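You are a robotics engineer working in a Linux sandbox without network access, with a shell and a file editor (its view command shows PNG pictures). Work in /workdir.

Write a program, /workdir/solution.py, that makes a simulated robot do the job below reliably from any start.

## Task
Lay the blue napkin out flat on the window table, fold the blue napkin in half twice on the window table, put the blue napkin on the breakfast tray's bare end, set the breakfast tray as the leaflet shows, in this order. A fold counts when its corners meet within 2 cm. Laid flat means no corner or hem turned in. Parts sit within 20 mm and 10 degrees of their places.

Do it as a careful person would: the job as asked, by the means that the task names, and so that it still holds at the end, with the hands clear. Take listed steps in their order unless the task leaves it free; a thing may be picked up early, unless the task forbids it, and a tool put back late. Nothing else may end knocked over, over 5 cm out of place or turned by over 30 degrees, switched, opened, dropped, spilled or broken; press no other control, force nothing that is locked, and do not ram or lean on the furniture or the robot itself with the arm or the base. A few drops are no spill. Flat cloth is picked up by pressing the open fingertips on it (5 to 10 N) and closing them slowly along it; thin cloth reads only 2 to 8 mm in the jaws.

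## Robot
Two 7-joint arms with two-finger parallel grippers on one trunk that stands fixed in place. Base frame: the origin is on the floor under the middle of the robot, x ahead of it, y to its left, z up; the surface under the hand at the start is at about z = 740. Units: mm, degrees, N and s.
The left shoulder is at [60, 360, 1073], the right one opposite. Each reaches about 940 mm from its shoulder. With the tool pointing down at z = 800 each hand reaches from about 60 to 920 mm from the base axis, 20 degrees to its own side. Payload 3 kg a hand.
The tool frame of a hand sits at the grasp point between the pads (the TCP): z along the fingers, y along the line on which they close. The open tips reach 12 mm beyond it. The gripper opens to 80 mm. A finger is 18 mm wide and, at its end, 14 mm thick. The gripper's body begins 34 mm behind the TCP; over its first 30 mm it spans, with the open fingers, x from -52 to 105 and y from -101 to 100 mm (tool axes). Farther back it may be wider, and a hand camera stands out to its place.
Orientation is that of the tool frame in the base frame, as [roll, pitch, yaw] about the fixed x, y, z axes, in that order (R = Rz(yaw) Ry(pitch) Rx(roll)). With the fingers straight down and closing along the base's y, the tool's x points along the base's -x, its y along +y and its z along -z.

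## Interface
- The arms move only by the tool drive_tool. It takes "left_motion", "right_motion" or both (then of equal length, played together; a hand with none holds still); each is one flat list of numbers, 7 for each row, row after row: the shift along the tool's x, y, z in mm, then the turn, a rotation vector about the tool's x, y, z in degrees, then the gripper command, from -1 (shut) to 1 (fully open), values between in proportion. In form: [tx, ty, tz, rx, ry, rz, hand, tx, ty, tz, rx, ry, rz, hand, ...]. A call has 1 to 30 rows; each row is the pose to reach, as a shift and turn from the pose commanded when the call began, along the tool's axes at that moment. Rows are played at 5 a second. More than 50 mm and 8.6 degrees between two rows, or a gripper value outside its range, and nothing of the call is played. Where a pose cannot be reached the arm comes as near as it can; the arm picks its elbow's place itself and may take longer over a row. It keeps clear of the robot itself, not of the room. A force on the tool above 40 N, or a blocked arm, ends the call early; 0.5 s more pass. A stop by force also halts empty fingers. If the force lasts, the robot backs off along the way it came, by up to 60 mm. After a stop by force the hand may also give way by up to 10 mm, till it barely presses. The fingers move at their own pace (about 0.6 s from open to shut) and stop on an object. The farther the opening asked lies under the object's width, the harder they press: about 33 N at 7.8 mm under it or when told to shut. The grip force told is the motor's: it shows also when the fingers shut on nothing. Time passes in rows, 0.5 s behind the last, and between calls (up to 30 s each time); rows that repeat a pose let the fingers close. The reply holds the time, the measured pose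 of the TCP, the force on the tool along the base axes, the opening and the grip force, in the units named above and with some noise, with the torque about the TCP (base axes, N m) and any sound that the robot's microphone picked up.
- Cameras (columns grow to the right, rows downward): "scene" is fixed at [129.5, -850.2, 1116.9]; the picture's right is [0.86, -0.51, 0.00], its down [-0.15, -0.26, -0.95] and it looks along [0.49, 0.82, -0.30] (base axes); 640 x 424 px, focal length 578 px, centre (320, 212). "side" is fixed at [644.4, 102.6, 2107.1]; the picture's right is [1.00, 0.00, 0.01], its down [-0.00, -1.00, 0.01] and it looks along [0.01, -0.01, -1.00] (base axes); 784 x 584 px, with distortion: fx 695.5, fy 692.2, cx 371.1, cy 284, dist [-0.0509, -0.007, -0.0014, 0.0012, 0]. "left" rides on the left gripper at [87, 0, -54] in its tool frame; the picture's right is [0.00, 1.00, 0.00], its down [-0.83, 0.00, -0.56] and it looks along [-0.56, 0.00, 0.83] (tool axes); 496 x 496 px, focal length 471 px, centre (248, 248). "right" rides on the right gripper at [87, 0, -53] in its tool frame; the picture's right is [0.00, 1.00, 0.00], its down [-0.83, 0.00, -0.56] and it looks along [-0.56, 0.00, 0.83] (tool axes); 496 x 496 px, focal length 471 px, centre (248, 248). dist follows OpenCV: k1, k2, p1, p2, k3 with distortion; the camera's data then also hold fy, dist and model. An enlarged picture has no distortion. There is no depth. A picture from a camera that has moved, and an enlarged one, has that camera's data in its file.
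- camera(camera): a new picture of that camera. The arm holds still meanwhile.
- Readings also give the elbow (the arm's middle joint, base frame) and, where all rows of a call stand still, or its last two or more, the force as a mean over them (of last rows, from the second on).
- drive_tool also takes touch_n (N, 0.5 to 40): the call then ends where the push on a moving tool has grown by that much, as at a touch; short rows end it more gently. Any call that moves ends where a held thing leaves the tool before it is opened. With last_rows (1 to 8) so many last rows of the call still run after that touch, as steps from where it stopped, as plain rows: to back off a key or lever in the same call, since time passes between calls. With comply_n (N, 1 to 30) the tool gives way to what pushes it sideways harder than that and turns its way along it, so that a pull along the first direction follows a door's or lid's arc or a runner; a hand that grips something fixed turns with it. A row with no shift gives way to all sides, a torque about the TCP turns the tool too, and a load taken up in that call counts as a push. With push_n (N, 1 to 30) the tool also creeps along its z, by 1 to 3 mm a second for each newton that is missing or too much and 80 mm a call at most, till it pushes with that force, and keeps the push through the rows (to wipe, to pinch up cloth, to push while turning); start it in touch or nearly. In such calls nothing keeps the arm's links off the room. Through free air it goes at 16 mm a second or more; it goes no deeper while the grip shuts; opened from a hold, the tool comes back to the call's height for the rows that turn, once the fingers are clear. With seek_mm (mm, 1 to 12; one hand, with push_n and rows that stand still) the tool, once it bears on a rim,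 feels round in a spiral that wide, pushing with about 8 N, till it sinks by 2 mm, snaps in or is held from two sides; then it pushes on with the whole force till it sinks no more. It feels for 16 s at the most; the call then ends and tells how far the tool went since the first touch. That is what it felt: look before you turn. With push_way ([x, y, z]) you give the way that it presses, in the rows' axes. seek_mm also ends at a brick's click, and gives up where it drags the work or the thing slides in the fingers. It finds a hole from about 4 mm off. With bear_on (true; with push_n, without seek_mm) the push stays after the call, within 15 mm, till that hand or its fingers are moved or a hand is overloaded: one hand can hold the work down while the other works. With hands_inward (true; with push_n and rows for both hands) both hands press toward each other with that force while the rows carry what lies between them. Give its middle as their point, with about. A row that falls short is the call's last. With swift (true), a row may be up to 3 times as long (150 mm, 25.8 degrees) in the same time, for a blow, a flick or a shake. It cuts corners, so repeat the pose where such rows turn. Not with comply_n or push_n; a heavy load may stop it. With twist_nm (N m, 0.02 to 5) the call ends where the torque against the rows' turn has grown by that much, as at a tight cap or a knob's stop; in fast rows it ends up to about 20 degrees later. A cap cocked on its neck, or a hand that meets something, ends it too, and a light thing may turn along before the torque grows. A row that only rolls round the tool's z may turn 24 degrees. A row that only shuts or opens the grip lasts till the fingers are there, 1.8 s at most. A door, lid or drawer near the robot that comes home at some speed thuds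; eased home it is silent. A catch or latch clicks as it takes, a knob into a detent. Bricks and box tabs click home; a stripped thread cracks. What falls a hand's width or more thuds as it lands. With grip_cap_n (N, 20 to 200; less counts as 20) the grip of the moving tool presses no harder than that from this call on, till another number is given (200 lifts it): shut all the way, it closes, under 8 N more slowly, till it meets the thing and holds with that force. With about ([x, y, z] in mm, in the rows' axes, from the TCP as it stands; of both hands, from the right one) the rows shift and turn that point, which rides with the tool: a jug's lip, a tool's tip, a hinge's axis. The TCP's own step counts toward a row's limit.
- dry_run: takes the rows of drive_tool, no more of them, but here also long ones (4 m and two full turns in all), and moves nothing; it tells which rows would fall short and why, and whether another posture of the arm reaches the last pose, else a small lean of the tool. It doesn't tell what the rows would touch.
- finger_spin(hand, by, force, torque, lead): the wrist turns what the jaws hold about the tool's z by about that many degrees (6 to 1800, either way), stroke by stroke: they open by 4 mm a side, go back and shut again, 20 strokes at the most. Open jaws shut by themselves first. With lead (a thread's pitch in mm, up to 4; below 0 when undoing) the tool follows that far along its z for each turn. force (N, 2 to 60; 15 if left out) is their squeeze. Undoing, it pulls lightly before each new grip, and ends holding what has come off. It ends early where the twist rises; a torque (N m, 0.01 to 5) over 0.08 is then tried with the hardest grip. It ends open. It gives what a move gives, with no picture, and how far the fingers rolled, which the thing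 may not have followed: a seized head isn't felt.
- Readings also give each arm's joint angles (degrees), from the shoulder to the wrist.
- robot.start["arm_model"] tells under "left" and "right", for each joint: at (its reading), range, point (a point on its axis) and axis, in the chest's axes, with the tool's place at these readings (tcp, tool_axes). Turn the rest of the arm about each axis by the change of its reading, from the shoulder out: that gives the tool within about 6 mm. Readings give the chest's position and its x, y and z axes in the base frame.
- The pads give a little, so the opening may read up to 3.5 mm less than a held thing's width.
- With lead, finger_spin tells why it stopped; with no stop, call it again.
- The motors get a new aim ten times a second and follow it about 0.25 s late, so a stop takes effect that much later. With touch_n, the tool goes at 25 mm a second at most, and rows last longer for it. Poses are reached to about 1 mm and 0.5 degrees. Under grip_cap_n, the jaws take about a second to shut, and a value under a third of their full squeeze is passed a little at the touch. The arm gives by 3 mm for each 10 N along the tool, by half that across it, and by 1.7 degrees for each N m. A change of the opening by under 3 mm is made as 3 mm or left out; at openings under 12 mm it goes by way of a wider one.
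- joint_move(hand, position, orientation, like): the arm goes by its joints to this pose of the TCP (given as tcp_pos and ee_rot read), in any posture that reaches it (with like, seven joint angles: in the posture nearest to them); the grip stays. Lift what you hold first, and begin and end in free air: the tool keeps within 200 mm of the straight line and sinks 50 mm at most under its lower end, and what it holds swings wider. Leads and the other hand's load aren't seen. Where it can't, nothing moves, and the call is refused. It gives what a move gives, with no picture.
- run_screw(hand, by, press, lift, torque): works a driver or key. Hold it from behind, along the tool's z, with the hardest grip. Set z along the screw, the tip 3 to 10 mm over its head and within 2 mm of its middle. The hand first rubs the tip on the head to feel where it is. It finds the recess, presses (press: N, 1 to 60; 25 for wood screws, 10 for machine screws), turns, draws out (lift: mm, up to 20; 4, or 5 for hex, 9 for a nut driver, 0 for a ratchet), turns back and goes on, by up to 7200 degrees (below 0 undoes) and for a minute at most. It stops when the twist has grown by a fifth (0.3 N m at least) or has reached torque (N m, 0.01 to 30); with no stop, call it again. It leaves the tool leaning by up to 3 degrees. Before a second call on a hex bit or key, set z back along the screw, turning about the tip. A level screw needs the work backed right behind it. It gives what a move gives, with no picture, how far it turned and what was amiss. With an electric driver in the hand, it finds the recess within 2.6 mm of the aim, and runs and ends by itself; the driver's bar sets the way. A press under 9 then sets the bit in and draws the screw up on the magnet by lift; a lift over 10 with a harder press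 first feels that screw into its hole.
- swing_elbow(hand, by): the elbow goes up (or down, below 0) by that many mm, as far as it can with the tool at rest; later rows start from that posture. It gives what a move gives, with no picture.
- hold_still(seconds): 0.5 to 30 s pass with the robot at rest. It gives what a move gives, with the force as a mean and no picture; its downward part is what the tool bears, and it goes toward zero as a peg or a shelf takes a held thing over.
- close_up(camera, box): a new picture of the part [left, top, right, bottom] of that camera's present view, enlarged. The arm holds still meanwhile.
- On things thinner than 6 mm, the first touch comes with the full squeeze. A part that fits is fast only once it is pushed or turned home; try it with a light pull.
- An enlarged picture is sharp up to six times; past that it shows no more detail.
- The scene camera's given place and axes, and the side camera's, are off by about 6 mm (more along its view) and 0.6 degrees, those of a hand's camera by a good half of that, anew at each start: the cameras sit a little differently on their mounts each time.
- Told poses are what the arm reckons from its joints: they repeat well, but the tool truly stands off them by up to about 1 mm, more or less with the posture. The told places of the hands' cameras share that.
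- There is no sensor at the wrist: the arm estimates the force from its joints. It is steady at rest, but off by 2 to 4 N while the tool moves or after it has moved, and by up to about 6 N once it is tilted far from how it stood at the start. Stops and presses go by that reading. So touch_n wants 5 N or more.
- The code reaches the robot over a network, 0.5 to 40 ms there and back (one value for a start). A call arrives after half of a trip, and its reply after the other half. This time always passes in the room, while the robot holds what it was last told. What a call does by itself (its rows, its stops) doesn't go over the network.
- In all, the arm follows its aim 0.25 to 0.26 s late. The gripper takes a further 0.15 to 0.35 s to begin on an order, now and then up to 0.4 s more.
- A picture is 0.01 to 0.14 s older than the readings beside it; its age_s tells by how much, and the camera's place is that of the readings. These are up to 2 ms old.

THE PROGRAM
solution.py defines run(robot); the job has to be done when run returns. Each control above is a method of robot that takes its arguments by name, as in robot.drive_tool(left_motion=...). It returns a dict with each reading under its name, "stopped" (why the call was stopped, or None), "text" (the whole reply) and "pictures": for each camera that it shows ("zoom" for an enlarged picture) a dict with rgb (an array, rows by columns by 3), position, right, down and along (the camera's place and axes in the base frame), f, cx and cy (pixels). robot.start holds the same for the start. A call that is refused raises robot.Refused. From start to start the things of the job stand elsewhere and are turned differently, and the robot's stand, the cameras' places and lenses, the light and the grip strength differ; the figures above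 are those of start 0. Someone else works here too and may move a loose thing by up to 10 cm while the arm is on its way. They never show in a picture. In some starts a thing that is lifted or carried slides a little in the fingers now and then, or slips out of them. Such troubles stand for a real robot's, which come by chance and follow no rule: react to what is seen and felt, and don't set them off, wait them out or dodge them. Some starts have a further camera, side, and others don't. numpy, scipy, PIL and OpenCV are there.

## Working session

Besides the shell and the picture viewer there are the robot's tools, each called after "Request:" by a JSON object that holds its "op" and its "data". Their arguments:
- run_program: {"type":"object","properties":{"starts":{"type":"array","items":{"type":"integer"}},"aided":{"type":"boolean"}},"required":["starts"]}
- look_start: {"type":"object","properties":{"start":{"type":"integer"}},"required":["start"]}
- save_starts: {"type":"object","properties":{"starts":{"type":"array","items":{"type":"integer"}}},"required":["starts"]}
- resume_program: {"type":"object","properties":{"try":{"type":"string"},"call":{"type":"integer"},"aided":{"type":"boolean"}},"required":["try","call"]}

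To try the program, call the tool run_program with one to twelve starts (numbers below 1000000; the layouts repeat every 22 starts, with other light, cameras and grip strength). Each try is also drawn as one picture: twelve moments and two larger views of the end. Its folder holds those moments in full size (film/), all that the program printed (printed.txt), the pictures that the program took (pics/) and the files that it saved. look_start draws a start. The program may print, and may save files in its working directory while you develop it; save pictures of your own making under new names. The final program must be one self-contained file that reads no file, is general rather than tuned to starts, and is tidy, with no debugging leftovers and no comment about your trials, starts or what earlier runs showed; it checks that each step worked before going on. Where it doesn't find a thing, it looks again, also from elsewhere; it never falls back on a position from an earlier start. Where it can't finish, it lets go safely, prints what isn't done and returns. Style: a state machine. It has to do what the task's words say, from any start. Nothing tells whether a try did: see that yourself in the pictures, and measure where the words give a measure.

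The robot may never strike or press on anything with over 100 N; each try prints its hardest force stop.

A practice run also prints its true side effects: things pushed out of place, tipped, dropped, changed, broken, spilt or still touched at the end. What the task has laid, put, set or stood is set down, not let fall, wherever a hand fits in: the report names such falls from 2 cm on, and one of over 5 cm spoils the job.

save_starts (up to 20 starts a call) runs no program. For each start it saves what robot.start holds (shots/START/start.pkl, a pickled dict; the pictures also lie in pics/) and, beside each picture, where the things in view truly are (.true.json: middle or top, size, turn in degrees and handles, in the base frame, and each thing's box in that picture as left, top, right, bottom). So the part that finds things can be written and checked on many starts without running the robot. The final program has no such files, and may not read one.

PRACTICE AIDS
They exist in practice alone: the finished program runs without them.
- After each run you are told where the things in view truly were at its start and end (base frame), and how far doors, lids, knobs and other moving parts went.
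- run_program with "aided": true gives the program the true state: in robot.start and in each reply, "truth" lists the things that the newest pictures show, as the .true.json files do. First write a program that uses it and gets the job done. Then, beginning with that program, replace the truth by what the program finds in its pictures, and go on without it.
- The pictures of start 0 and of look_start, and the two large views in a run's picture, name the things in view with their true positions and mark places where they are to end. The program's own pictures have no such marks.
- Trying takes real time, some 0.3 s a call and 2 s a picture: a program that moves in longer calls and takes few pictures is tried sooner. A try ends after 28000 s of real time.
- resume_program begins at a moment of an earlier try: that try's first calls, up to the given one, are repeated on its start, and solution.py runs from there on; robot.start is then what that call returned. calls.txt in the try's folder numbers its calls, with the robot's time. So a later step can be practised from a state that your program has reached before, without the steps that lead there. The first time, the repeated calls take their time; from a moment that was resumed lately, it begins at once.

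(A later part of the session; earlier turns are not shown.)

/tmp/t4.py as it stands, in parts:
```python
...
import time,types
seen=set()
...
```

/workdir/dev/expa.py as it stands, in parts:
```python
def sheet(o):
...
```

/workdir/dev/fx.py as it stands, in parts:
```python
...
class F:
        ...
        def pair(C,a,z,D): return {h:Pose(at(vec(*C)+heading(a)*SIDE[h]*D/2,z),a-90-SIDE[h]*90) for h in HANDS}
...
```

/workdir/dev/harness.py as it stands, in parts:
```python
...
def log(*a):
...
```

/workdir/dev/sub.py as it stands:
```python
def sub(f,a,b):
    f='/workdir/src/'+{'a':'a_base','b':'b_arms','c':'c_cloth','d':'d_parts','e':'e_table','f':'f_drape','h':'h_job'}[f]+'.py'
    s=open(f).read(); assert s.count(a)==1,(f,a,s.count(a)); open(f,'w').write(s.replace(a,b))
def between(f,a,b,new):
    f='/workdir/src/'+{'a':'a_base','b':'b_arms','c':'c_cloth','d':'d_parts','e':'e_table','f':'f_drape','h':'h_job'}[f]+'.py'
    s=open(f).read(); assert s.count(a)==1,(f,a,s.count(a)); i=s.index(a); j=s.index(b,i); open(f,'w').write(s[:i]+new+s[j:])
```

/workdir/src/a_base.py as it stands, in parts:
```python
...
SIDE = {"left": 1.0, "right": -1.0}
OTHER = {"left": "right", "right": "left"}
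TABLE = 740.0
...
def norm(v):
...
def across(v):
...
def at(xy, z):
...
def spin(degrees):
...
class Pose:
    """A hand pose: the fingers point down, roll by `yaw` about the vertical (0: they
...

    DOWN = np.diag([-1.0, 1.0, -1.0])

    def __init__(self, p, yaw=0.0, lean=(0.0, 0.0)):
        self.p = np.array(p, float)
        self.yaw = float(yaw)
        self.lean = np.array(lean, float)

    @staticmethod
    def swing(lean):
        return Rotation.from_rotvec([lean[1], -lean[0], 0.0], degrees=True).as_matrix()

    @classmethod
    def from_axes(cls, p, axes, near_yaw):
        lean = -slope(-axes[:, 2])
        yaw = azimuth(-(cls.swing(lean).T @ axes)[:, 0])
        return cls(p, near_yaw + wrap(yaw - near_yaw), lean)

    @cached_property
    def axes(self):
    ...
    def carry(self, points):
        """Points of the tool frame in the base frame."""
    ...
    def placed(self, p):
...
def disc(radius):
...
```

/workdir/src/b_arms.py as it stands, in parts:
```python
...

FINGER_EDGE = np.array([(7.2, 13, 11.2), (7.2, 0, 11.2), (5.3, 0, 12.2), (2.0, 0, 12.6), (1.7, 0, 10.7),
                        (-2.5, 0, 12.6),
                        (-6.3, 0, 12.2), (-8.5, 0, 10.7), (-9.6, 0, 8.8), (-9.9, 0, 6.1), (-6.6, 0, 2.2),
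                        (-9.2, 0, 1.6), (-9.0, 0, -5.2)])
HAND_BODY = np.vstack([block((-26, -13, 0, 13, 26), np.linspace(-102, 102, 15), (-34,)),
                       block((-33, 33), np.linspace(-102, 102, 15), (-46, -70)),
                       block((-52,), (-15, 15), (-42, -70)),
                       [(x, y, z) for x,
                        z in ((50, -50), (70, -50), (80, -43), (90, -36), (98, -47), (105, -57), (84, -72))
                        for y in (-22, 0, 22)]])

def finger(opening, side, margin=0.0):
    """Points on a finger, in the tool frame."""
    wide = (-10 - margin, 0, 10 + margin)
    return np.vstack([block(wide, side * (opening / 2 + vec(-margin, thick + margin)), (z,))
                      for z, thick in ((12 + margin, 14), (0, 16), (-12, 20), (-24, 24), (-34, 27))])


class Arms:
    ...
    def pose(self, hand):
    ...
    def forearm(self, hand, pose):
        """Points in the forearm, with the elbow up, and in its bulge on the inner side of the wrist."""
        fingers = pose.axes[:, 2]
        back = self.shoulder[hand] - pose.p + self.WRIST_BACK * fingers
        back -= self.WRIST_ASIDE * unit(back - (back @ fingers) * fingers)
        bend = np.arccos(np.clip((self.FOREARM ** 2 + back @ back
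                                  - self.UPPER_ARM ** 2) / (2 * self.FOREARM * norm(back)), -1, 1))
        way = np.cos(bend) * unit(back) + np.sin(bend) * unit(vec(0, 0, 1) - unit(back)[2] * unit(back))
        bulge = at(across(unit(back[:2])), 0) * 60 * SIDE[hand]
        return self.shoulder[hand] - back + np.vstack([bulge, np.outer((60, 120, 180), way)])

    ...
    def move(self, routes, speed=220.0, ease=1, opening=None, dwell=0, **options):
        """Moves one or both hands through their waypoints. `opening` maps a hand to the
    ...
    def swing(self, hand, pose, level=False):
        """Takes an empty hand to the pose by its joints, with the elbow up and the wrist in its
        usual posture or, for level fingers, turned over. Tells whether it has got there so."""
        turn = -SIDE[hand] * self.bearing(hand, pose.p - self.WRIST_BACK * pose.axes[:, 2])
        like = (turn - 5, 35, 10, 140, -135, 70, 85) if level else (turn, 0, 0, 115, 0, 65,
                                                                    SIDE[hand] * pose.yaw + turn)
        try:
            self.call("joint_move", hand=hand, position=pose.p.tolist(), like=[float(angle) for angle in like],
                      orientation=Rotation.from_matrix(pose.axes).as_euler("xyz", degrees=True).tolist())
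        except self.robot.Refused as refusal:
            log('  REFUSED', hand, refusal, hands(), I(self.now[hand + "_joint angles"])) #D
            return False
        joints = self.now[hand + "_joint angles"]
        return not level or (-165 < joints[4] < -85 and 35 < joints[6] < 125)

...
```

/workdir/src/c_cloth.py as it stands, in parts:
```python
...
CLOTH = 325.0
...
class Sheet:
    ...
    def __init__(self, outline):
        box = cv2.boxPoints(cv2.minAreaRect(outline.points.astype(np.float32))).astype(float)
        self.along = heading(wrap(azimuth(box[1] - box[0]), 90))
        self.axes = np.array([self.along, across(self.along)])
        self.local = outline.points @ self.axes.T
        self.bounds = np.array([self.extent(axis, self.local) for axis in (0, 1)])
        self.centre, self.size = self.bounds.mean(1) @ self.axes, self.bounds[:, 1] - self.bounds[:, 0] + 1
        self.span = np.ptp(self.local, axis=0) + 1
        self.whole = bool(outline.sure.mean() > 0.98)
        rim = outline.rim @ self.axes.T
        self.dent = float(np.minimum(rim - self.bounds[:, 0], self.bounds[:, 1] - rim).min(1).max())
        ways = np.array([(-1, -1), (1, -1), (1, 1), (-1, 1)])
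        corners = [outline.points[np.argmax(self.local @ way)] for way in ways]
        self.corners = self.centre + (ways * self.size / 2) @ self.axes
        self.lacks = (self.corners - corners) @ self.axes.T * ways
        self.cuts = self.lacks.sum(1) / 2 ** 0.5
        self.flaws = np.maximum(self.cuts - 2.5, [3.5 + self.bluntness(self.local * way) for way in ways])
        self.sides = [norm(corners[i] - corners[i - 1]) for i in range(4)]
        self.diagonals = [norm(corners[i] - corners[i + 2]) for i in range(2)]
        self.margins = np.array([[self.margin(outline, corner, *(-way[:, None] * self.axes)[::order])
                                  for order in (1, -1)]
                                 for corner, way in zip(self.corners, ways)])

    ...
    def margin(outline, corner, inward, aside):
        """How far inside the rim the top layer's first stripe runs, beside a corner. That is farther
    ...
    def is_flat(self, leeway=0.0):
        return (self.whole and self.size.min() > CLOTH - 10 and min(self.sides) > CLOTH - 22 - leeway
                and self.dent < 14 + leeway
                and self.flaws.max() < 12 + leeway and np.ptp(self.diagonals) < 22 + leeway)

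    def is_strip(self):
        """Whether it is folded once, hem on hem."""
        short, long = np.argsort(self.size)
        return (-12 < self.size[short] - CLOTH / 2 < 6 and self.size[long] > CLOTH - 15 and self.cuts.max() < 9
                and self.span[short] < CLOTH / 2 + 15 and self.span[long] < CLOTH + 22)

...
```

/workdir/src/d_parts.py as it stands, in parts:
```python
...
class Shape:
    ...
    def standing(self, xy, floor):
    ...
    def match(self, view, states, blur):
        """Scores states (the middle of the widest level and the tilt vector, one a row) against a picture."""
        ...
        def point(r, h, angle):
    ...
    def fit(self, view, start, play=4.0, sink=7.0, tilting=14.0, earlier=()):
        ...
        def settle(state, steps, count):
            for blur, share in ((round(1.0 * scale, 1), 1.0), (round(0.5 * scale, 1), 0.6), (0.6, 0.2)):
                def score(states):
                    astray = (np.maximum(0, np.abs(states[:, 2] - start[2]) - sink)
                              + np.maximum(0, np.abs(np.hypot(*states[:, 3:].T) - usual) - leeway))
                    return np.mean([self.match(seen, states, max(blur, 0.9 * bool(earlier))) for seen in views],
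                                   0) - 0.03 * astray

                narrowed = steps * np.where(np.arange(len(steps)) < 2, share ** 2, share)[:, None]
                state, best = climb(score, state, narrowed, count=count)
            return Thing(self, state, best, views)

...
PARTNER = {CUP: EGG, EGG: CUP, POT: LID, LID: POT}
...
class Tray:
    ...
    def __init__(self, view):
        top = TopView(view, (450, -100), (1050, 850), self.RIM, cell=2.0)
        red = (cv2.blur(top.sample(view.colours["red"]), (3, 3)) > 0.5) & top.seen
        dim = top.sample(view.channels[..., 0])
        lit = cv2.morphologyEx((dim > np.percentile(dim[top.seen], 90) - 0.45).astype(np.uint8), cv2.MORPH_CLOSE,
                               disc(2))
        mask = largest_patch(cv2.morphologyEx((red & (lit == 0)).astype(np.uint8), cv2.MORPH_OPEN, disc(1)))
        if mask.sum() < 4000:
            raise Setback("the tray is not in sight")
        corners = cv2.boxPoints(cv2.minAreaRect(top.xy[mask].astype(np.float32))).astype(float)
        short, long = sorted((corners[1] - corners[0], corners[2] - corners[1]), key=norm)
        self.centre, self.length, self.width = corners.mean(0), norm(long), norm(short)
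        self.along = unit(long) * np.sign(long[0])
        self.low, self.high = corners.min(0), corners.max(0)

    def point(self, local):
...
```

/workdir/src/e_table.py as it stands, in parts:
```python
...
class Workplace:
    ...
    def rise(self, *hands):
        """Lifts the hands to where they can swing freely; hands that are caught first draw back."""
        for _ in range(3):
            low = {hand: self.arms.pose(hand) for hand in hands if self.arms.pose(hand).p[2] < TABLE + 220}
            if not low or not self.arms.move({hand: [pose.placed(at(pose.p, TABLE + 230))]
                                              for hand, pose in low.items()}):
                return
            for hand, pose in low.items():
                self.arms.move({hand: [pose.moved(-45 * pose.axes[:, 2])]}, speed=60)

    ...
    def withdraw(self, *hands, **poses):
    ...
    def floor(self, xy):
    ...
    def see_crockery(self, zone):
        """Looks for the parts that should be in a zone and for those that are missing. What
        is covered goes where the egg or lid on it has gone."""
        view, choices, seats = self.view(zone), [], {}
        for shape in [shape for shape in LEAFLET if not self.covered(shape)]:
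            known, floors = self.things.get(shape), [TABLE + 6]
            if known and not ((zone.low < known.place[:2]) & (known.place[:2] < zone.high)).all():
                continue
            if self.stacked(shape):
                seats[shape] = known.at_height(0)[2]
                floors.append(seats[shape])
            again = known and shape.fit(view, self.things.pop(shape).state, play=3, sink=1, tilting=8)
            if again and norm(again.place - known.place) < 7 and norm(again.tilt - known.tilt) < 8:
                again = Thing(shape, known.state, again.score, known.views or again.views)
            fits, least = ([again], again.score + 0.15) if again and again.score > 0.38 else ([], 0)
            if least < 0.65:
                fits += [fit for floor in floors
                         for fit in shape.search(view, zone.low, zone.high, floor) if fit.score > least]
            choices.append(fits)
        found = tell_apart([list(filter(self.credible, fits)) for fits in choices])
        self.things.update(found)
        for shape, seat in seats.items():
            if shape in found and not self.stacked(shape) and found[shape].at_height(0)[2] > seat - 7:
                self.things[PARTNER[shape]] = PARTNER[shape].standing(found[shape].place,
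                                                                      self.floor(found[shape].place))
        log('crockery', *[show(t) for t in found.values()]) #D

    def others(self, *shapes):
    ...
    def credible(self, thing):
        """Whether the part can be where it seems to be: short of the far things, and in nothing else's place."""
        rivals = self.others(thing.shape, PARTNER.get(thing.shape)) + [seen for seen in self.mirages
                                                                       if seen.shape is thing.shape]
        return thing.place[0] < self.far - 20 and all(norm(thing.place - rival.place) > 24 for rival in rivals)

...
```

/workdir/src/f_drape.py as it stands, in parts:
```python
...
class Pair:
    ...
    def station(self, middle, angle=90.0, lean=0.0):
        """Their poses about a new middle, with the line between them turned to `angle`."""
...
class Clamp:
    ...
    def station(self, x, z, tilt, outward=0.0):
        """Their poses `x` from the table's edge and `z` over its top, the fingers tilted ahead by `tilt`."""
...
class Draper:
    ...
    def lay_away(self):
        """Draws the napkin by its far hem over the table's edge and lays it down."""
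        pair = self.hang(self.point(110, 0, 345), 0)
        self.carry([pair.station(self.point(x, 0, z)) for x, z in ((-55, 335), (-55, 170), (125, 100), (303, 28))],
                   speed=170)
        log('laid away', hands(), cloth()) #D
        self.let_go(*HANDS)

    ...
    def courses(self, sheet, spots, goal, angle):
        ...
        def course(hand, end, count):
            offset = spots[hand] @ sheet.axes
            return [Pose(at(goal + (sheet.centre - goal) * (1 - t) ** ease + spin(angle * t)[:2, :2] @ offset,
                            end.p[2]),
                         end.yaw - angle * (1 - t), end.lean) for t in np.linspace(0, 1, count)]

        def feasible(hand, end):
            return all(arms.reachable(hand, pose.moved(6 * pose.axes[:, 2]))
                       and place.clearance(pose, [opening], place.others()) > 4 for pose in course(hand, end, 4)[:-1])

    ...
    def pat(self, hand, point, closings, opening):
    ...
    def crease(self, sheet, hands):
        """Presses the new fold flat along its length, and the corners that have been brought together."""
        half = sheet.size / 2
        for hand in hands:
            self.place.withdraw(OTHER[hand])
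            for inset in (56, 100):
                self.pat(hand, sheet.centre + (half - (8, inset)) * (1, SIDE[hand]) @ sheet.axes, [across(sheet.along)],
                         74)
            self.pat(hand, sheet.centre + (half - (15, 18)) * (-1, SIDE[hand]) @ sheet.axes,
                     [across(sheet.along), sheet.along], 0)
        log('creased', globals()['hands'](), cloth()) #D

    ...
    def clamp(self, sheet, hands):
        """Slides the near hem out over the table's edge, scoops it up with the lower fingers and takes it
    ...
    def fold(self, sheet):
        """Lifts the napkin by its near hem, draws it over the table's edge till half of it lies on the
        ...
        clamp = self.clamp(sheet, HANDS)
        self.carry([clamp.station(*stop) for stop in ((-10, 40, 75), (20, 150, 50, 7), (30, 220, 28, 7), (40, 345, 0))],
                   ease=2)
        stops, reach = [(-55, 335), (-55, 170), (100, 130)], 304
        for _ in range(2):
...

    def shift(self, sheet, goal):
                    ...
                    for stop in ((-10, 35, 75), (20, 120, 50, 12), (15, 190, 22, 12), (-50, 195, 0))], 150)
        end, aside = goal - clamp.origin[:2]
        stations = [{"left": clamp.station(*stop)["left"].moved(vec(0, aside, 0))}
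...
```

```bash
cd /workdir; python - <<'E'
exec(open('/workdir/dev/sub.py').read())
between('b','FINGER_EDGE = np.array(','HAND_BODY =','''FINGER_EDGE = np.array([(7.2, 13, 11.2), (7.2, 0, 11.2), (5.3, 0, 12.2), (2.0, 0, 12.6), (1.7, 0, 10.7),
                        (-2.5, 0, 12.6), (-6.3, 0, 12.2), (-8.5, 0, 10.7), (-9.6, 0, 8.8), (-9.9, 0, 6.1),
                        (-6.6, 0, 2.2), (-9.2, 0, 1.6), (-9.0, 0, -5.2)])
''')
between('b','                       [(x, y, z) for x,\n','\n\n\ndef finger','''                       [(x, y, z) for y in (-22, 0, 22)
                        for x, z in ((50, -50), (70, -50), (80, -43), (90, -36), (98, -47), (105, -57), (84, -72))]])''')
between('b','        bend = np.arccos(','        way = np.cos(bend)','''        cosine = (self.FOREARM ** 2 + back @ back - self.UPPER_ARM ** 2) / (2 * self.FOREARM * norm(back))
        bend = np.arccos(np.clip(cosine, -1, 1))
''')
between('b','        like = (turn - 5,','        try:','''        usual = (turn, 0, 0, 115, 0, 65, SIDE[hand] * pose.yaw + turn)
        like = (turn - 5, 35, 10, 140, -135, 70, 85) if level else usual
''')
between('c','        self.margins = np.array(','\n\n    @staticmethod\n    def extent','''        inwards = -ways[..., None] * self.axes
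        self.margins = np.array([[self.margin(outline, corner, *inward[::order]) for order in (1, -1)]
                                 for corner, inward in zip(self.corners, inwards)])''')
between('c','        return (self.whole and self.size.min()','\n\n    def is_strip','''        return (self.whole and self.size.min() > CLOTH - 10 and min(self.sides) > CLOTH - 22 - leeway
                and self.dent < 14 + leeway and self.flaws.max() < 12 + leeway and np.ptp(self.diagonals) < 22 + leeway)''')
between('d','                    return np.mean([self.match(seen','\n\n                narrowed','''                    matches = [self.match(seen, states, max(blur, 0.9 * bool(earlier))) for seen in views]
                    return np.mean(matches, 0) - 0.03 * astray''')
between('d','        lit = cv2.morphologyEx(','        mask = largest_patch','''        lit = (dim > np.percentile(dim[top.seen], 90) - 0.45).astype(np.uint8)
        lit = cv2.morphologyEx(lit, cv2.MORPH_CLOSE, disc(2))
''')
between('e','            if not low or not self.arms.move(','                return\n','''            routes = {hand: [pose.placed(at(pose.p, TABLE + 230))] for hand, pose in low.items()}
            if not low or not self.arms.move(routes):
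''')
between('e','                self.things[PARTNER[shape]] = PARTNER[shape].standing(','        log(','''                place = found[shape].place
                self.things[PARTNER[shape]] = PARTNER[shape].standing(place, self.floor(place))
''')
between('e','        rivals = self.others(thing.shape, PARTNER','        return thing.place[0]','''        rivals = self.others(thing.shape, PARTNER.get(thing.shape))
        rivals += [seen for seen in self.mirages if seen.shape is thing.shape]
''')
between('f','            return [Pose(at(goal + (sheet.centre - goal)','\n\n        def feasible','''            return [Pose(at(goal + drift * (1 - t) ** ease + spin(angle * t)[:2, :2] @ offset, end.p[2]),
                         end.yaw - angle * (1 - t), end.lean) for t in np.linspace(0, 1, count)]''')
sub('f','            offset = spots[hand] @ sheet.axes\n','            drift, offset = sheet.centre - goal, spots[hand] @ sheet.axes\n')
between('f','        half = sheet.size / 2\n',"        log('creased'",'''        half, aside = sheet.size / 2, across(sheet.along)
        for hand in hands:
            self.place.withdraw(OTHER[hand])
            for inset in (56, 100):
                self.pat(hand, sheet.centre + (half - (8, inset)) * (1, SIDE[hand]) @ sheet.axes, [aside], 74)
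            self.pat(hand, sheet.centre + (half - (15, 18)) * (-1, SIDE[hand]) @ sheet.axes, [aside, sheet.along], 0)
''')
between('f','        self.carry([clamp.station(*stop) for stop in ((-10, 40, 75)','        stops, reach = [(-55','''        lift = ((-10, 40, 75), (20, 150, 50, 7), (30, 220, 28, 7), (40, 345, 0))
        self.carry([clamp.station(*stop) for stop in lift], ease=2)
''')
between('f','        self.carry([clamp.station(*stop)\n','        end, aside = goal','''        lift = ((-10, 35, 75), (20, 120, 50, 12), (15, 190, 22, 12), (-50, 195, 0))
        self.carry([clamp.station(*stop) for stop in lift], 150)
''')
between('f','        self.carry([pair.station(self.point(x, 0, z)) for x, z in ((-55, 335)',"        log('laid away'",'''        stops = ((-55, 335), (-55, 170), (125, 100), (303, 28))
        self.carry([pair.station(self.point(x, 0, z)) for x, z in stops], speed=170)
''')
E
python dev/wrap.py; python dev/build.py; grep -n "log(\|keep(\|#D\|dev_stop" solution.py | grep -v "np.log"; python /tmp/t4.py | head -3
```

```text
2101 lines; >120: 0 max 120
10 104 112 625 120 XXXXX XXXXX XXXXX ...X. .....
11 102 110 627 110 XXXXX XXXXX XXXXX .X.X. .....
12 54 62 644 46 XXXXX XXXXX XXXXX ..... .....
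Traceback (most recent call last):
  File "/tmp/t4.py", line 15, in <module>
    print(S,I([j.place.middle,j.place.lane]),I(s.centre),' '.join(out),flush=True)
    ~~~~~^^^^^^^^^^^^^^^^^^^^^^^^^^^^^^^^^^^^^^^^^^^^^^^^^^^^^^^^^^^^^^^^^^^^^^^^^
BrokenPipeError: [Errno 32] Broken pipe
Exception ignored on flushing sys.stdout:
BrokenPipeError: [Errno 32] Broken pipe
```

Request:
{"op": "run_program", "data": {"starts": [1000,1001,1002,1003]}}

```text
start 1000: the program ran to its end; ended at 806 s after 428 calls; force stops 0; side effects: none; picture: runs/058_start1000/film.png
truly, at the start (base frame, mm): blue napkin middle [746.0, 95.0, 759.0], its own corners [[741.0, 127.0, 741.0], [785.0, 195.0, 752.0], [724.0, 35.0, 741.0], [676.0, 9.0, 741.0]], 20% lying open; window table top [925.0, 100.0, 740.0], turned -90.0 degrees; breakfast tray's bare end top [673.0, 425.0, 747.0], turned -90.0 degrees; coffee bowl middle [765.0, -175.0, 782.0], turned -90.0 degrees; egg cup middle [766.0, -341.0, 761.0], turned 29.0 degrees; butter pot middle [552.0, -203.0, 760.0], turned 63.0 degrees; boiled egg middle [715.0, -270.0, 780.0], turned -90.0 degrees; butter pot lid middle [632.0, -255.0, 767.0], turned -90.0 degrees; crockery board middle [710.0, -210.0, 751.0], turned -90.0 degrees
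truly, at the end (base frame, mm): blue napkin middle [667.0, 429.0, 750.0], its own corners [[585.0, 347.0, 749.0], [585.0, 350.0, 748.0], [595.0, 350.0, 748.0], [586.0, 348.0, 750.0]], 25% lying open; window table top [925.0, 100.0, 740.0], turned -90.0 degrees; breakfast tray's bare end top [673.0, 425.0, 747.0], turned -90.0 degrees; coffee bowl middle [855.0, 479.0, 777.0], turned -92.0 degrees; egg cup middle [885.0, 353.0, 768.0], turned 89.0 degrees; butter pot middle [808.0, 359.0, 767.0], turned 63.0 degrees; boiled egg middle [885.0, 353.0, 793.0], turned -61.0 degrees; butter pot lid middle [808.0, 359.0, 795.0], turned -90.0 degrees; breakfast tray middle [745.0, 425.0, 750.0], turned -90.0 degrees; crockery board middle [710.0, -210.0, 751.0], turned -90.0 degrees
take_neighbour: no place on the napkin's rim can be pinched
take_neighbour: no place on the napkin's rim can be pinched
take_corner: the pinch has missed the napkin

start 1001: the program ran to its end; ended at 738 s after 398 calls; force stops 0; side effects: none; picture: runs/058_start1001/film.png
truly, at the start (base frame, mm): blue napkin middle [676.0, 100.0, 760.0], its own corners [[670.0, 132.0, 741.0], [707.0, 206.0, 748.0], [666.0, 22.0, 741.0], [593.0, 22.0, 743.0]], 21% lying open; window table top [925.0, 100.0, 740.0], turned -90.0 degrees; breakfast tray's bare end top [673.0, 425.0, 747.0], turned -90.0 degrees; coffee bowl middle [765.0, -175.0, 782.0], turned -90.0 degrees; egg cup middle [685.0, -358.0, 761.0], turned -110.0 degrees; butter pot middle [545.0, -193.0, 760.0], turned -151.0 degrees; boiled egg middle [715.0, -270.0, 780.0], turned -90.0 degrees; butter pot lid middle [642.0, -263.0, 767.0], turned -139.0 degrees; crockery board middle [710.0, -210.0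, 751.0], turned -90.0 degrees; breakfast tray middle [745.0, 425.0, 750.0], turned -90.0 degrees
truly, at the end (base frame, mm): blue napkin middle [671.0, 422.0, 750.0], its own corners [[595.0, 344.0, 748.0], [589.0, 352.0, 762.0], [584.0, 349.0, 753.0], [588.0, 342.0, 748.0]], 26% lying open; window table top [925.0, 100.0, 740.0], turned -90.0 degrees; breakfast tray's bare end top [673.0, 425.0, 747.0], turned -90.0 degrees; coffee bowl middle [854.0, 481.0, 777.0], turned -90.0 degrees; egg cup middle [883.0, 356.0, 768.0], turned -80.0 degrees; butter pot middle [807.0, 359.0, 767.0], turned -151.0 degrees; boiled egg middle [884.0, 356.0, 794.0], turned 124.0 degrees; butter pot lid middle [808.0, 360.0, 795.0], turned -139.0 degrees; breakfast tray middle [745.0, 425.0, 750.0], turned -90.0 degrees; crockery board middle [710.0, -210.0, 751.0], turned -90.0 degrees
take_neighbour: no place on the napkin's rim can be pinched
take_corner: the pinch has missed the napkin
take_neighbour: no place on the napkin's rim can be pinched

start 1002: the program ran to its end; ended at 607 s after 346 calls; force stops 0; side effects: none; picture: runs/058_start1002/film.png
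truly, at the start (base frame, mm): blue napkin middle [743.0, 76.0, 761.0], its own corners [[742.0, 99.0, 741.0], [833.0, 126.0, 750.0], [690.0, 36.0, 741.0], [637.0, 81.0, 745.0]], 19% lying open; window table top [925.0, 50.0, 740.0], turned -90.0 degrees; breakfast tray's bare end top [673.0, 375.0, 747.0], turned -90.0 degrees; coffee bowl middle [765.0, -225.0, 782.0], turned -90.0 degrees; egg cup middle [845.0, -383.0, 761.0], turned -50.0 degrees; butter pot middle [572.0, -167.0, 767.0], turned -28.0 degrees; boiled egg middle [715.0, -320.0, 780.0], turned -90.0 degrees; butter pot lid middle [626.0, -289.0, 767.0], turned 85.0 degrees; crockery board middle [710.0, -260.0, 751.0], turned -90.0 degrees; breakfast tray middle [745.0, 375.0, 750.0], turned -90.0 degrees
truly, at the end (base frame, mm): blue napkin middle [671.0, 372.0, 749.0], its own corners [[592.0, 293.0, 748.0], [588.0, 298.0, 751.0], [586.0, 296.0, 750.0], [589.0, 291.0, 749.0]], 27% lying open; window table top [925.0, 50.0, 740.0], turned -90.0 degrees; breakfast tray's bare end top [673.0, 375.0, 747.0], turned -90.0 degrees; coffee bowl middle [856.0, 421.0, 777.0], turned -88.0 degrees; egg cup middle [886.0, 299.0, 768.0], turned -19.0 degrees; butter pot middle [809.0, 303.0, 767.0], turned 63.0 degrees; boiled egg middle [887.0, 299.0, 795.0], turned -58.0 degrees; butter pot lid middle [809.0, 303.0, 795.0], turned 101.0 degrees; breakfast tray middle [745.0, 375.0, 750.0], turned -90.0 degrees; crockery board middle [710.0, -260.0, 751.0], turned -90.0 degrees
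set_part: the part has slipped out
set_part: neither hand can take the lid

start 1003: the program ran to its end; ended at 694 s after 383 calls; force stops 0; side effects: none; picture: runs/058_start1003/film.png
truly, at the start (base frame, mm): blue napkin middle [748.0, 146.0, 760.0], its own corners [[712.0, 177.0, 741.0], [801.0, 240.0, 742.0], [715.0, 94.0, 754.0], [677.0, 50.0, 750.0]], 20% lying open; window table top [925.0, 150.0, 740.0], turned -90.0 degrees; breakfast tray's bare end top [673.0, 475.0, 747.0], turned -90.0 degrees; coffee bowl middle [765.0, -125.0, 782.0], turned -90.0 degrees; egg cup middle [781.0, -317.0, 761.0], turned 28.0 degrees; butter pot middle [560.0, -155.0, 760.0], turned -169.0 degrees; boiled egg middle [715.0, -220.0, 780.0], turned -90.0 degrees; butter pot lid middle [648.0, -133.0, 767.0], turned -157.0 degrees; crockery board middle [710.0, -160.0, 751.0], turned -90.0 degrees; breakfast tray middle [745.0, 475.0, 750.0], turned -90.0 degrees
truly, at the end (base frame, mm): blue napkin middle [666.0, 470.0, 750.0], its own corners [[586.0, 389.0, 756.0], [589.0, 393.0, 748.0], [585.0, 391.0, 749.0], [584.0, 395.0, 756.0]], 25% lying open; window table top [925.0, 150.0, 740.0], turned -90.0 degrees; breakfast tray's bare end top [673.0, 475.0, 747.0], turned -90.0 degrees; coffee bowl middle [851.0, 527.0, 777.0], turned -88.0 degrees; egg cup middle [882.0, 406.0, 768.0], turned 58.0 degrees; butter pot middle [806.0, 406.0, 767.0], turned -169.0 degrees; boiled egg middle [882.0, 406.0, 793.0], turned -62.0 degrees; butter pot lid middle [807.0, 406.0, 795.0], turned -157.0 degrees; breakfast tray middle [745.0, 475.0, 750.0], turned -90.0 degrees; crockery board middle [710.0, -160.0, 751.0], turned -90.0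 degrees
```

View /workdir/runs/058_start1002/film.png

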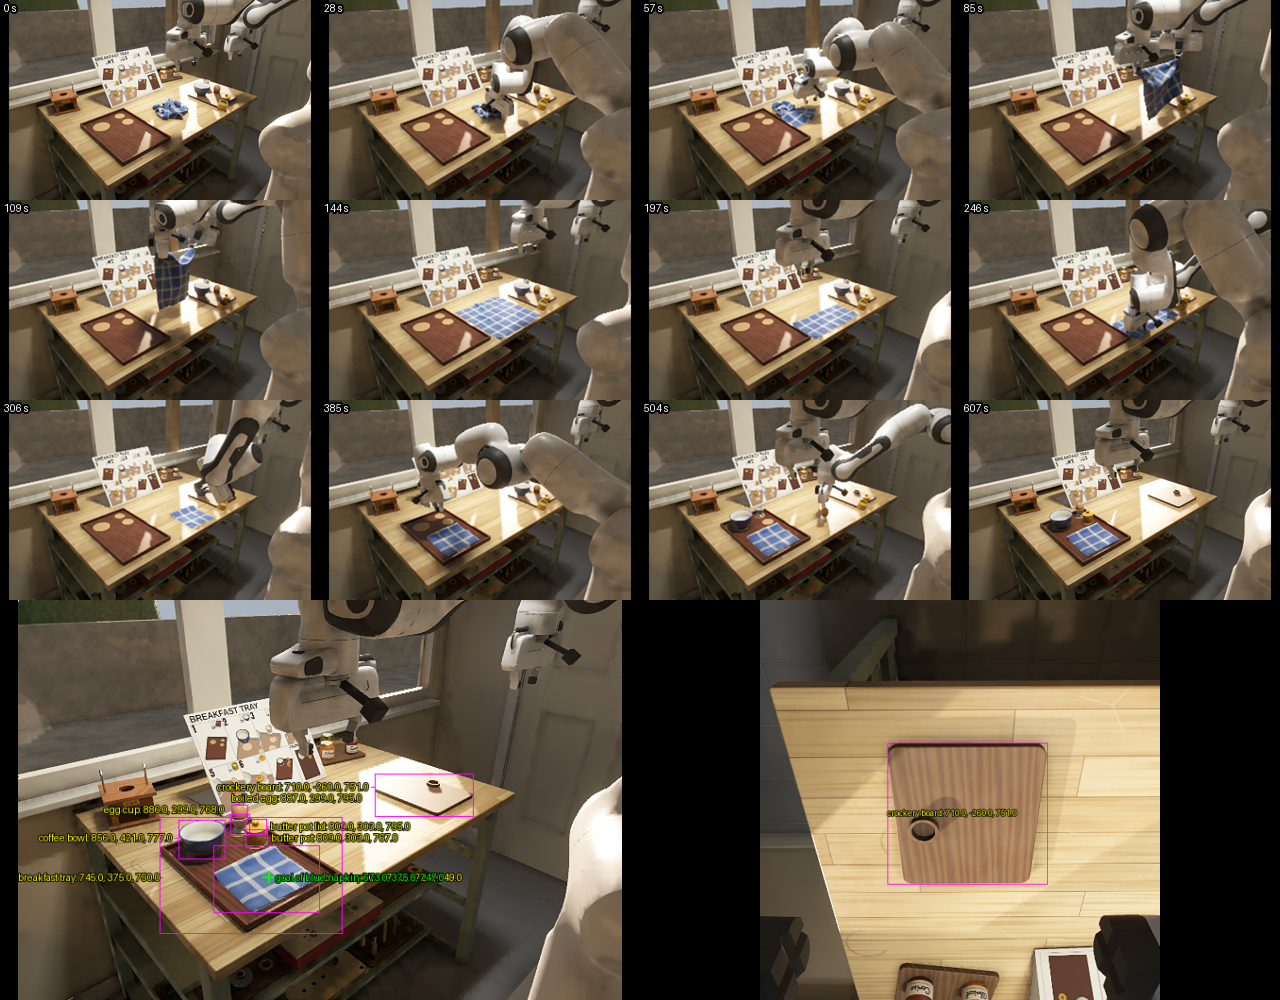

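```bash
cd /workdir; cp solution.py /tmp/solution_058.py; cp -r src /tmp/src_058; ls runs/058_start1002 runs/058_start1002/film; ls runs/058_start1002/pics | wc -l; cat runs/058_start1002/printed.txt
```

```text
runs/058_start1002:
calls.txt
film
film.png
pics
printed.txt
solution.py

runs/058_start1002/film:
00_0s.png
01_28s.png
02_57s.png
03_85s.png
04_109s.png
05_144s.png
06_197s.png
07_246s.png
08_306s.png
09_385s.png
10_504s.png
11_607s.png
164
set_part: the part has slipped out
set_part: neither hand can take the lid
```

Request:
{"op": "run_program", "data": {"starts": [1004,1005,1006,1007,1008,1009,1010,1011]}}

```text
start 1004: the program ran to its end; ended at 683 s after 384 calls; force stops 0; side effects: none; picture: runs/059_start1004/film.png
truly, at the start (base frame, mm): blue napkin middle [774.0, 54.0, 759.0], its own corners [[782.0, 84.0, 741.0], [830.0, 149.0, 749.0], [733.0, 0.0, 752.0], [704.0, -36.0, 749.0]], 17% lying open; window table top [925.0, 50.0, 740.0], turned -90.0 degrees; breakfast tray's bare end top [673.0, 375.0, 747.0], turned -90.0 degrees; coffee bowl middle [765.0, -225.0, 782.0], turned -90.0 degrees; egg cup middle [800.0, -378.0, 767.0], turned -107.0 degrees; butter pot middle [707.0, -409.0, 760.0], turned 106.0 degrees; boiled egg middle [715.0, -320.0, 780.0], turned -90.0 degrees; butter pot lid middle [643.0, -258.0, 767.0], turned 80.0 degrees; breakfast tray middle [745.0, 375.0, 750.0], turned -90.0 degrees; crockery board middle [710.0, -260.0, 751.0], turned -90.0 degrees
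truly, at the end (base frame, mm): blue napkin middle [667.0, 372.0, 750.0], its own corners [[587.0, 288.0, 755.0], [586.0, 293.0, 750.0], [585.0, 288.0, 749.0], [590.0, 294.0, 748.0]], 26% lying open; window table top [925.0, 50.0, 740.0], turned -90.0 degrees; breakfast tray's bare end top [673.0, 375.0, 747.0], turned -90.0 degrees; coffee bowl middle [856.0, 424.0, 777.0], turned -91.0 degrees; egg cup middle [885.0, 304.0, 768.0], turned -53.0 degrees; butter pot middle [806.0, 307.0, 767.0], turned 105.0 degrees; boiled egg middle [886.0, 304.0, 794.0], turned -59.0 degrees; butter pot lid middle [806.0, 307.0, 795.0], turned 79.0 degrees; breakfast tray middle [745.0, 375.0, 750.0], turned -90.0 degrees; crockery board middle [710.0, -260.0, 751.0], turned -90.0 degrees
set_part: the part has slipped out
set_part: the butter pot has left its mat

start 1005: the program ran to its end; ended at 1440 s after 765 calls; force stops 1, the hardest at 40 N; side effects: none; picture: runs/059_start1005/film.png
truly, at the start (base frame, mm): blue napkin middle [788.0, 131.0, 760.0], its own corners [[804.0, 164.0, 741.0], [862.0, 207.0, 746.0], [741.0, 88.0, 757.0], [693.0, 63.0, 757.0]], 20% lying open; window table top [925.0, 150.0, 740.0], turned -90.0 degrees; breakfast tray's bare end top [673.0, 475.0, 747.0], turned -90.0 degrees; coffee bowl middle [765.0, -125.0, 782.0], turned -90.0 degrees; egg cup middle [872.0, -201.0, 761.0], turned 88.0 degrees; butter pot middle [742.0, -315.0, 760.0], turned -137.0 degrees; boiled egg middle [715.0, -220.0, 780.0], turned -90.0 degrees; butter pot lid middle [626.0, -173.0, 767.0], turned -179.0 degrees; crockery board middle [710.0, -160.0, 751.0], turned -90.0 degrees; breakfast tray middle [745.0, 475.0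, 750.0], turned -90.0 degrees
truly, at the end (base frame, mm): blue napkin middle [667.0, 475.0, 750.0], its own corners [[587.0, 395.0, 748.0], [586.0, 396.0, 753.0], [593.0, 395.0, 748.0], [589.0, 396.0, 748.0]], 25% lying open; window table top [925.0, 150.0, 740.0], turned -90.0 degrees; breakfast tray's bare end top [673.0, 475.0, 747.0], turned -90.0 degrees; coffee bowl middle [851.0, 529.0, 777.0], turned -92.0 degrees; egg cup middle [883.0, 406.0, 768.0], turned 118.0 degrees; butter pot middle [806.0, 406.0, 767.0], turned -47.0 degrees; boiled egg middle [883.0, 406.0, 793.0], turned -62.0 degrees; butter pot lid middle [806.0, 405.0, 795.0], turned -179.0 degrees; breakfast tray middle [745.0, 475.0, 750.0], turned -90.0 degrees; crockery board middle [711.0, -161.0, 751.0], turned -90.0 degrees
take_neighbour: no place on the napkin's rim can be pinched
take_neighbour: no place on the napkin's rim can be pinched
take_corner: the pinch has missed the napkin

start 1006: the program ran to its end; ended at 576 s after 317 calls; force stops 0; side effects: none; picture: runs/059_start1006/film.png
truly, at the start (base frame, mm): blue napkin middle [752.0, 150.0, 760.0], its own corners [[763.0, 183.0, 741.0], [830.0, 225.0, 742.0], [713.0, 99.0, 755.0], [647.0, 91.0, 752.0]], 21% lying open; window table top [925.0, 150.0, 740.0], turned -90.0 degrees; breakfast tray's bare end top [673.0, 475.0, 747.0], turned -90.0 degrees; coffee bowl middle [771.0, -129.0, 782.0], turned -90.0 degrees; egg cup middle [597.0, -281.0, 767.0], turned 108.0 degrees; butter pot middle [590.0, -30.0, 760.0], turned 33.0 degrees; boiled egg middle [720.0, -224.0, 780.0], turned -90.0 degrees; butter pot lid middle [629.0, -188.0, 767.0], turned -145.0 degrees; crockery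 board middle [715.0, -164.0, 751.0], turned -90.0 degrees; breakfast tray middle [745.0, 475.0, 750.0], turned -90.0 degrees
truly, at the end (base frame, mm): blue napkin middle [675.0, 471.0, 749.0], its own corners [[597.0, 391.0, 748.0], [593.0, 394.0, 753.0], [593.0, 392.0, 752.0], [592.0, 389.0, 750.0]], 25% lying open; window table top [925.0, 150.0, 740.0], turned -90.0 degrees; breakfast tray's bare end top [673.0, 475.0, 747.0], turned -90.0 degrees; coffee bowl middle [851.0, 528.0, 777.0], turned -91.0 degrees; egg cup middle [885.0, 404.0, 768.0], turned 166.0 degrees; butter pot middle [808.0, 407.0, 767.0], turned 123.0 degrees; boiled egg middle [885.0, 403.0, 795.0], turned -60.0 degrees; butter pot lid middle [809.0, 407.0, 795.0], turned -145.0 degrees; breakfast tray middle [745.0, 475.0, 750.0], turned -90.0 degrees; crockery board middle [715.0, -164.0, 751.0], turned -90.0 degrees

start 1007: the program ran to its end; ended at 840 s after 448 calls; force stops 0; side effects: none; picture: runs/059_start1007/film.png
truly, at the start (base frame, mm): blue napkin middle [724.0, 178.0, 759.0], its own corners [[720.0, 205.0, 741.0], [766.0, 282.0, 751.0], [693.0, 138.0, 753.0], [658.0, 84.0, 757.0]], 18% lying open; window table top [925.0, 150.0, 740.0], turned -90.0 degrees; breakfast tray's bare end top [673.0, 475.0, 747.0], turned -90.0 degrees; coffee bowl middle [765.0, -125.0, 782.0], turned -90.0 degrees; egg cup middle [814.0, -273.0, 769.0], turned -158.0 degrees; butter pot middle [571.0, -84.0, 766.0], turned -85.0 degrees; boiled egg middle [715.0, -220.0, 780.0], turned -90.0 degrees; butter pot lid middle [625.0, -229.0, 767.0], turned 86.0 degrees; crockery board middle [710.0, -160.0, 751.0], turned -90.0 degrees; breakfast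 tray middle [745.0, 475.0, 750.0], turned -90.0 degrees
truly, at the end (base frame, mm): blue napkin middle [670.0, 474.0, 750.0], its own corners [[595.0, 390.0, 748.0], [586.0, 401.0, 753.0], [588.0, 400.0, 753.0], [591.0, 394.0, 748.0]], 27% lying open; window table top [925.0, 150.0, 740.0], turned -90.0 degrees; breakfast tray's bare end top [673.0, 475.0, 747.0], turned -90.0 degrees; coffee bowl middle [850.0, 524.0, 777.0], turned -93.0 degrees; egg cup middle [880.0, 402.0, 768.0], turned -97.0 degrees; butter pot middle [805.0, 405.0, 767.0], turned -25.0 degrees; boiled egg middle [880.0, 402.0, 793.0], turned -97.0 degrees; butter pot lid middle [805.0, 406.0, 795.0], turned 86.0 degrees; breakfast tray middle [745.0, 475.0, 750.0], turned -90.0 degrees; crockery board middle [710.0, -160.0, 751.0], turned -90.0 degrees
take_neighbour: no place on the napkin's rim can be pinched

start 1008: the program ran to its end; ended at 858 s after 481 calls; force stops 0; side effects: none; picture: runs/059_start1008/film.png
truly, at the start (base frame, mm): blue napkin middle [712.0, 45.0, 757.0], its own corners [[698.0, 82.0, 742.0], [768.0, 139.0, 759.0], [676.0, -24.0, 741.0], [629.0, -14.0, 741.0]], 22% lying open; window table top [925.0, 50.0, 740.0], turned -90.0 degrees; breakfast tray's bare end top [673.0, 375.0, 747.0], turned -90.0 degrees; coffee bowl middle [765.0, -225.0, 782.0], turned -90.0 degrees; egg cup middle [794.0, -353.0, 773.0], turned 167.0 degrees; butter pot middle [642.0, -394.0, 760.0], turned 21.0 degrees; boiled egg middle [715.0, -320.0, 780.0], turned -90.0 degrees; butter pot lid middle [632.0, -305.0, 767.0], turned -90.0 degrees; breakfast tray middle [745.0, 375.0, 750.0], turned -90.0 degrees; crockery board middle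 [710.0, -260.0, 751.0], turned -90.0 degrees
truly, at the end (base frame, mm): blue napkin middle [666.0, 377.0, 750.0], its own corners [[586.0, 294.0, 752.0], [585.0, 302.0, 752.0], [589.0, 300.0, 748.0], [585.0, 296.0, 753.0]], 25% lying open; window table top [925.0, 50.0, 740.0], turned -90.0 degrees; breakfast tray's bare end top [673.0, 375.0, 747.0], turned -90.0 degrees; coffee bowl middle [854.0, 423.0, 777.0], turned -87.0 degrees; egg cup middle [882.0, 305.0, 768.0], turned -133.0 degrees; butter pot middle [806.0, 308.0, 767.0], turned 23.0 degrees; boiled egg middle [882.0, 304.0, 795.0], turned -80.0 degrees; butter pot lid middle [807.0, 308.0, 795.0], turned -90.0 degrees; breakfast tray middle [745.0, 375.0, 750.0], turned -90.0 degrees; crockery board middle [710.0, -261.0, 751.0], turned -90.0 degrees
set_part: the part has slipped out
set_part: the part has slipped out

start 1009: the program ran to its end; ended at 4029 s after 2039 calls; force stops 0; side effects: none; picture: runs/059_start1009/film.png
truly, at the start (base frame, mm): blue napkin middle [749.0, 33.0, 759.0], its own corners [[738.0, 65.0, 741.0], [835.0, 109.0, 744.0], [734.0, -38.0, 741.0], [662.0, -30.0, 741.0]], 21% lying open; window table top [925.0, 50.0, 740.0], turned -90.0 degrees; breakfast tray's bare end top [673.0, 375.0, 747.0], turned -90.0 degrees; coffee bowl middle [765.0, -225.0, 782.0], turned -90.0 degrees; egg cup middle [552.0, -258.0, 761.0], turned -81.0 degrees; butter pot middle [592.0, -128.0, 760.0], turned 71.0 degrees; boiled egg middle [762.0, -334.0, 779.0], turned 167.0 degrees; butter pot lid middle [632.0, -305.0, 767.0], turned -90.0 degrees; breakfast tray middle [745.0, 375.0, 750.0], turned -90.0 degrees; crockery board middle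 [710.0, -260.0, 751.0], turned -90.0 degrees
truly, at the end (base frame, mm): blue napkin middle [675.0, 376.0, 750.0], its own corners [[599.0, 299.0, 748.0], [594.0, 293.0, 748.0], [592.0, 299.0, 756.0], [597.0, 300.0, 755.0]], 26% lying open; window table top [925.0, 50.0, 740.0], turned -90.0 degrees; breakfast tray's bare end top [673.0, 376.0, 747.0], turned -90.0 degrees; coffee bowl middle [858.0, 424.0, 777.0], turned -91.0 degrees; egg cup middle [889.0, 304.0, 768.0], turned 9.0 degrees; butter pot middle [810.0, 306.0, 767.0], turned 131.0 degrees; boiled egg middle [889.0, 303.0, 793.0], turned 158.0 degrees; butter pot lid middle [810.0, 306.0, 795.0], turned -91.0 degrees; breakfast tray middle [745.0, 376.0, 750.0], turned -90.0 degrees; crockery board middle [710.0, -260.0, 751.0], turned -90.0 degrees
take_corner: the pinch has missed the napkin
fold_once: the jaws have not got the hem flat
take_neighbour: no place on the napkin's rim can be pinched

start 1010: the program ran to its end; ended at 996 s after 609 calls; force stops 0; side effects: none; picture: runs/059_start1010/film.png
truly, at the start (base frame, mm): blue napkin middle [765.0, -26.0, 758.0], its own corners [[758.0, 8.0, 741.0], [855.0, 34.0, 743.0], [709.0, -93.0, 741.0], [655.0, -81.0, 754.0]], 21% lying open; window table top [925.0, -50.0, 740.0], turned -90.0 degrees; breakfast tray's bare end top [673.0, 275.0, 747.0], turned -90.0 degrees; coffee bowl middle [765.0, -325.0, 782.0], turned -90.0 degrees; egg cup middle [790.0, -515.0, 761.0], turned -173.0 degrees; butter pot middle [575.0, -247.0, 760.0], turned -71.0 degrees; boiled egg middle [715.0, -420.0, 780.0], turned -90.0 degrees; butter pot lid middle [632.0, -405.0, 767.0], turned -90.0 degrees; breakfast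 tray middle [745.0, 275.0, 750.0], turned -90.0 degrees; crockery board middle [710.0, -360.0, 751.0], turned -90.0 degrees
truly, at the end (base frame, mm): blue napkin middle [667.0, 270.0, 749.0], its own corners [[591.0, 187.0, 748.0], [585.0, 193.0, 751.0], [585.0, 192.0, 749.0], [586.0, 187.0, 749.0]], 26% lying open; window table top [925.0, -50.0, 740.0], turned -90.0 degrees; breakfast tray's bare end top [673.0, 275.0, 747.0], turned -90.0 degrees; coffee bowl middle [850.0, 321.0, 777.0], turned -97.0 degrees; egg cup middle [881.0, 203.0, 768.0], turned -113.0 degrees; butter pot middle [575.0, -247.0, 760.0], turned -71.0 degrees; boiled egg middle [881.0, 203.0, 793.0], turned -143.0 degrees; butter pot lid middle [632.0, -405.0, 767.0], turned -90.0 degrees; breakfast tray middle [745.0, 275.0, 750.0], turned -90.0 degrees; crockery board middle [710.0, -360.0, 751.0], turned -90.0 degrees
set_part: there is no room to grasp the egg
set_part: there is no room to grasp the egg
set_part: there is no room to grasp the egg
set_part: neither hand can take the egg
set_part: neither hand can take the egg cup
set_part: neither hand can take the egg cup
set_part: neither hand can take the egg cup
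set_part: the egg cup was missed
set_part: the egg cup is not seen the same way twice
set_part: the egg cup was missed
set_part: neither hand can take the egg cup
set_part: the egg cup was missed
set_part: the egg cup is not seen the same way twice
set_part: there is no room to grasp the egg cup
set_part: the egg cup is not seen the same way twice
set_part: the egg cup is not seen the same way twice
set_part: there is no room to grasp the egg cup
set_part: there is no room to grasp the egg cup
set_part: neither hand can take the egg cup
Not done: set the egg cup in its place; set the egg in its place; set the butter pot in its place; set the lid in its place

start 1011: the program ran to its end; ended at 2112 s after 1116 calls; force stops 0; side effects: none; picture: runs/059_start1011/film.png
truly, at the start (base frame, mm): blue napkin middle [741.0, 91.0, 758.0], its own corners [[763.0, 126.0, 741.0], [825.0, 158.0, 746.0], [693.0, 47.0, 755.0], [644.0, 24.0, 745.0]], 20% lying open; window table top [925.0, 100.0, 740.0], turned -90.0 degrees; breakfast tray's bare end top [673.0, 425.0, 747.0], turned -90.0 degrees; coffee bowl middle [765.0, -175.0, 782.0], turned -90.0 degrees; egg cup middle [806.0, -349.0, 761.0], turned -108.0 degrees; butter pot middle [546.0, -129.0, 760.0], turned 178.0 degrees; boiled egg middle [715.0, -270.0, 780.0], turned -90.0 degrees; butter pot lid middle [614.0, -237.0, 767.0], turned -34.0 degrees; crockery board middle [710.0, -210.0, 751.0], turned -90.0 degrees; breakfast tray middle [745.0, 425.0, 750.0], turned -90.0 degrees
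truly, at the end (base frame, mm): blue napkin middle [670.0, 424.0, 750.0], its own corners [[587.0, 338.0, 752.0], [596.0, 337.0, 751.0], [603.0, 347.0, 748.0], [586.0, 352.0, 748.0]], 27% lying open; window table top [925.0, 100.0, 740.0], turned -90.0 degrees; breakfast tray's bare end top [673.0, 425.0, 747.0], turned -90.0 degrees; coffee bowl middle [857.0, 479.0, 777.0], turned -92.0 degrees; egg cup middle [895.0, 355.0, 768.0], turned -50.0 degrees; butter pot middle [546.0, -129.0, 760.0], turned 178.0 degrees; boiled egg middle [893.0, 356.0, 797.0], turned 63.0 degrees; butter pot lid middle [614.0, -237.0, 767.0], turned -34.0 degrees; breakfast tray middle [745.0, 425.0, 750.0], turned -90.0 degrees; crockery board middle [710.0, -210.0, 751.0], turned -90.0 degrees
take_neighbour: no place on the napkin's rim can be pinched
take_neighbour: no place on the napkin's rim can be pinched
take_side: row 1 steps farther than a row can; nothing moved
take_side: a hand has not come down on the napkin
uncover_part: the egg cup cannot be freed
uncover_part: the egg cup cannot be freed
uncover_part: the egg cup cannot be freed
uncover_part: the egg cup cannot be freed
uncover_part: the egg cup cannot be freed
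uncover_part: the egg cup cannot be freed
uncover_part: the egg cup cannot be freed
uncover_part: the egg cup cannot be freed
uncover_part: the egg cup cannot be freed
uncover_part: the egg cup cannot be freed
uncover_part: the egg cup cannot be freed
uncover_part: the egg cup cannot be freed
uncover_part: the egg cup cannot be freed
uncover_part: the egg cup cannot be freed
uncover_part: the egg cup cannot be freed
uncover_part: the egg cup cannot be freed
Not done: set the egg cup in its place; set the egg in its place; set the butter pot in its place; set the lid in its place
```

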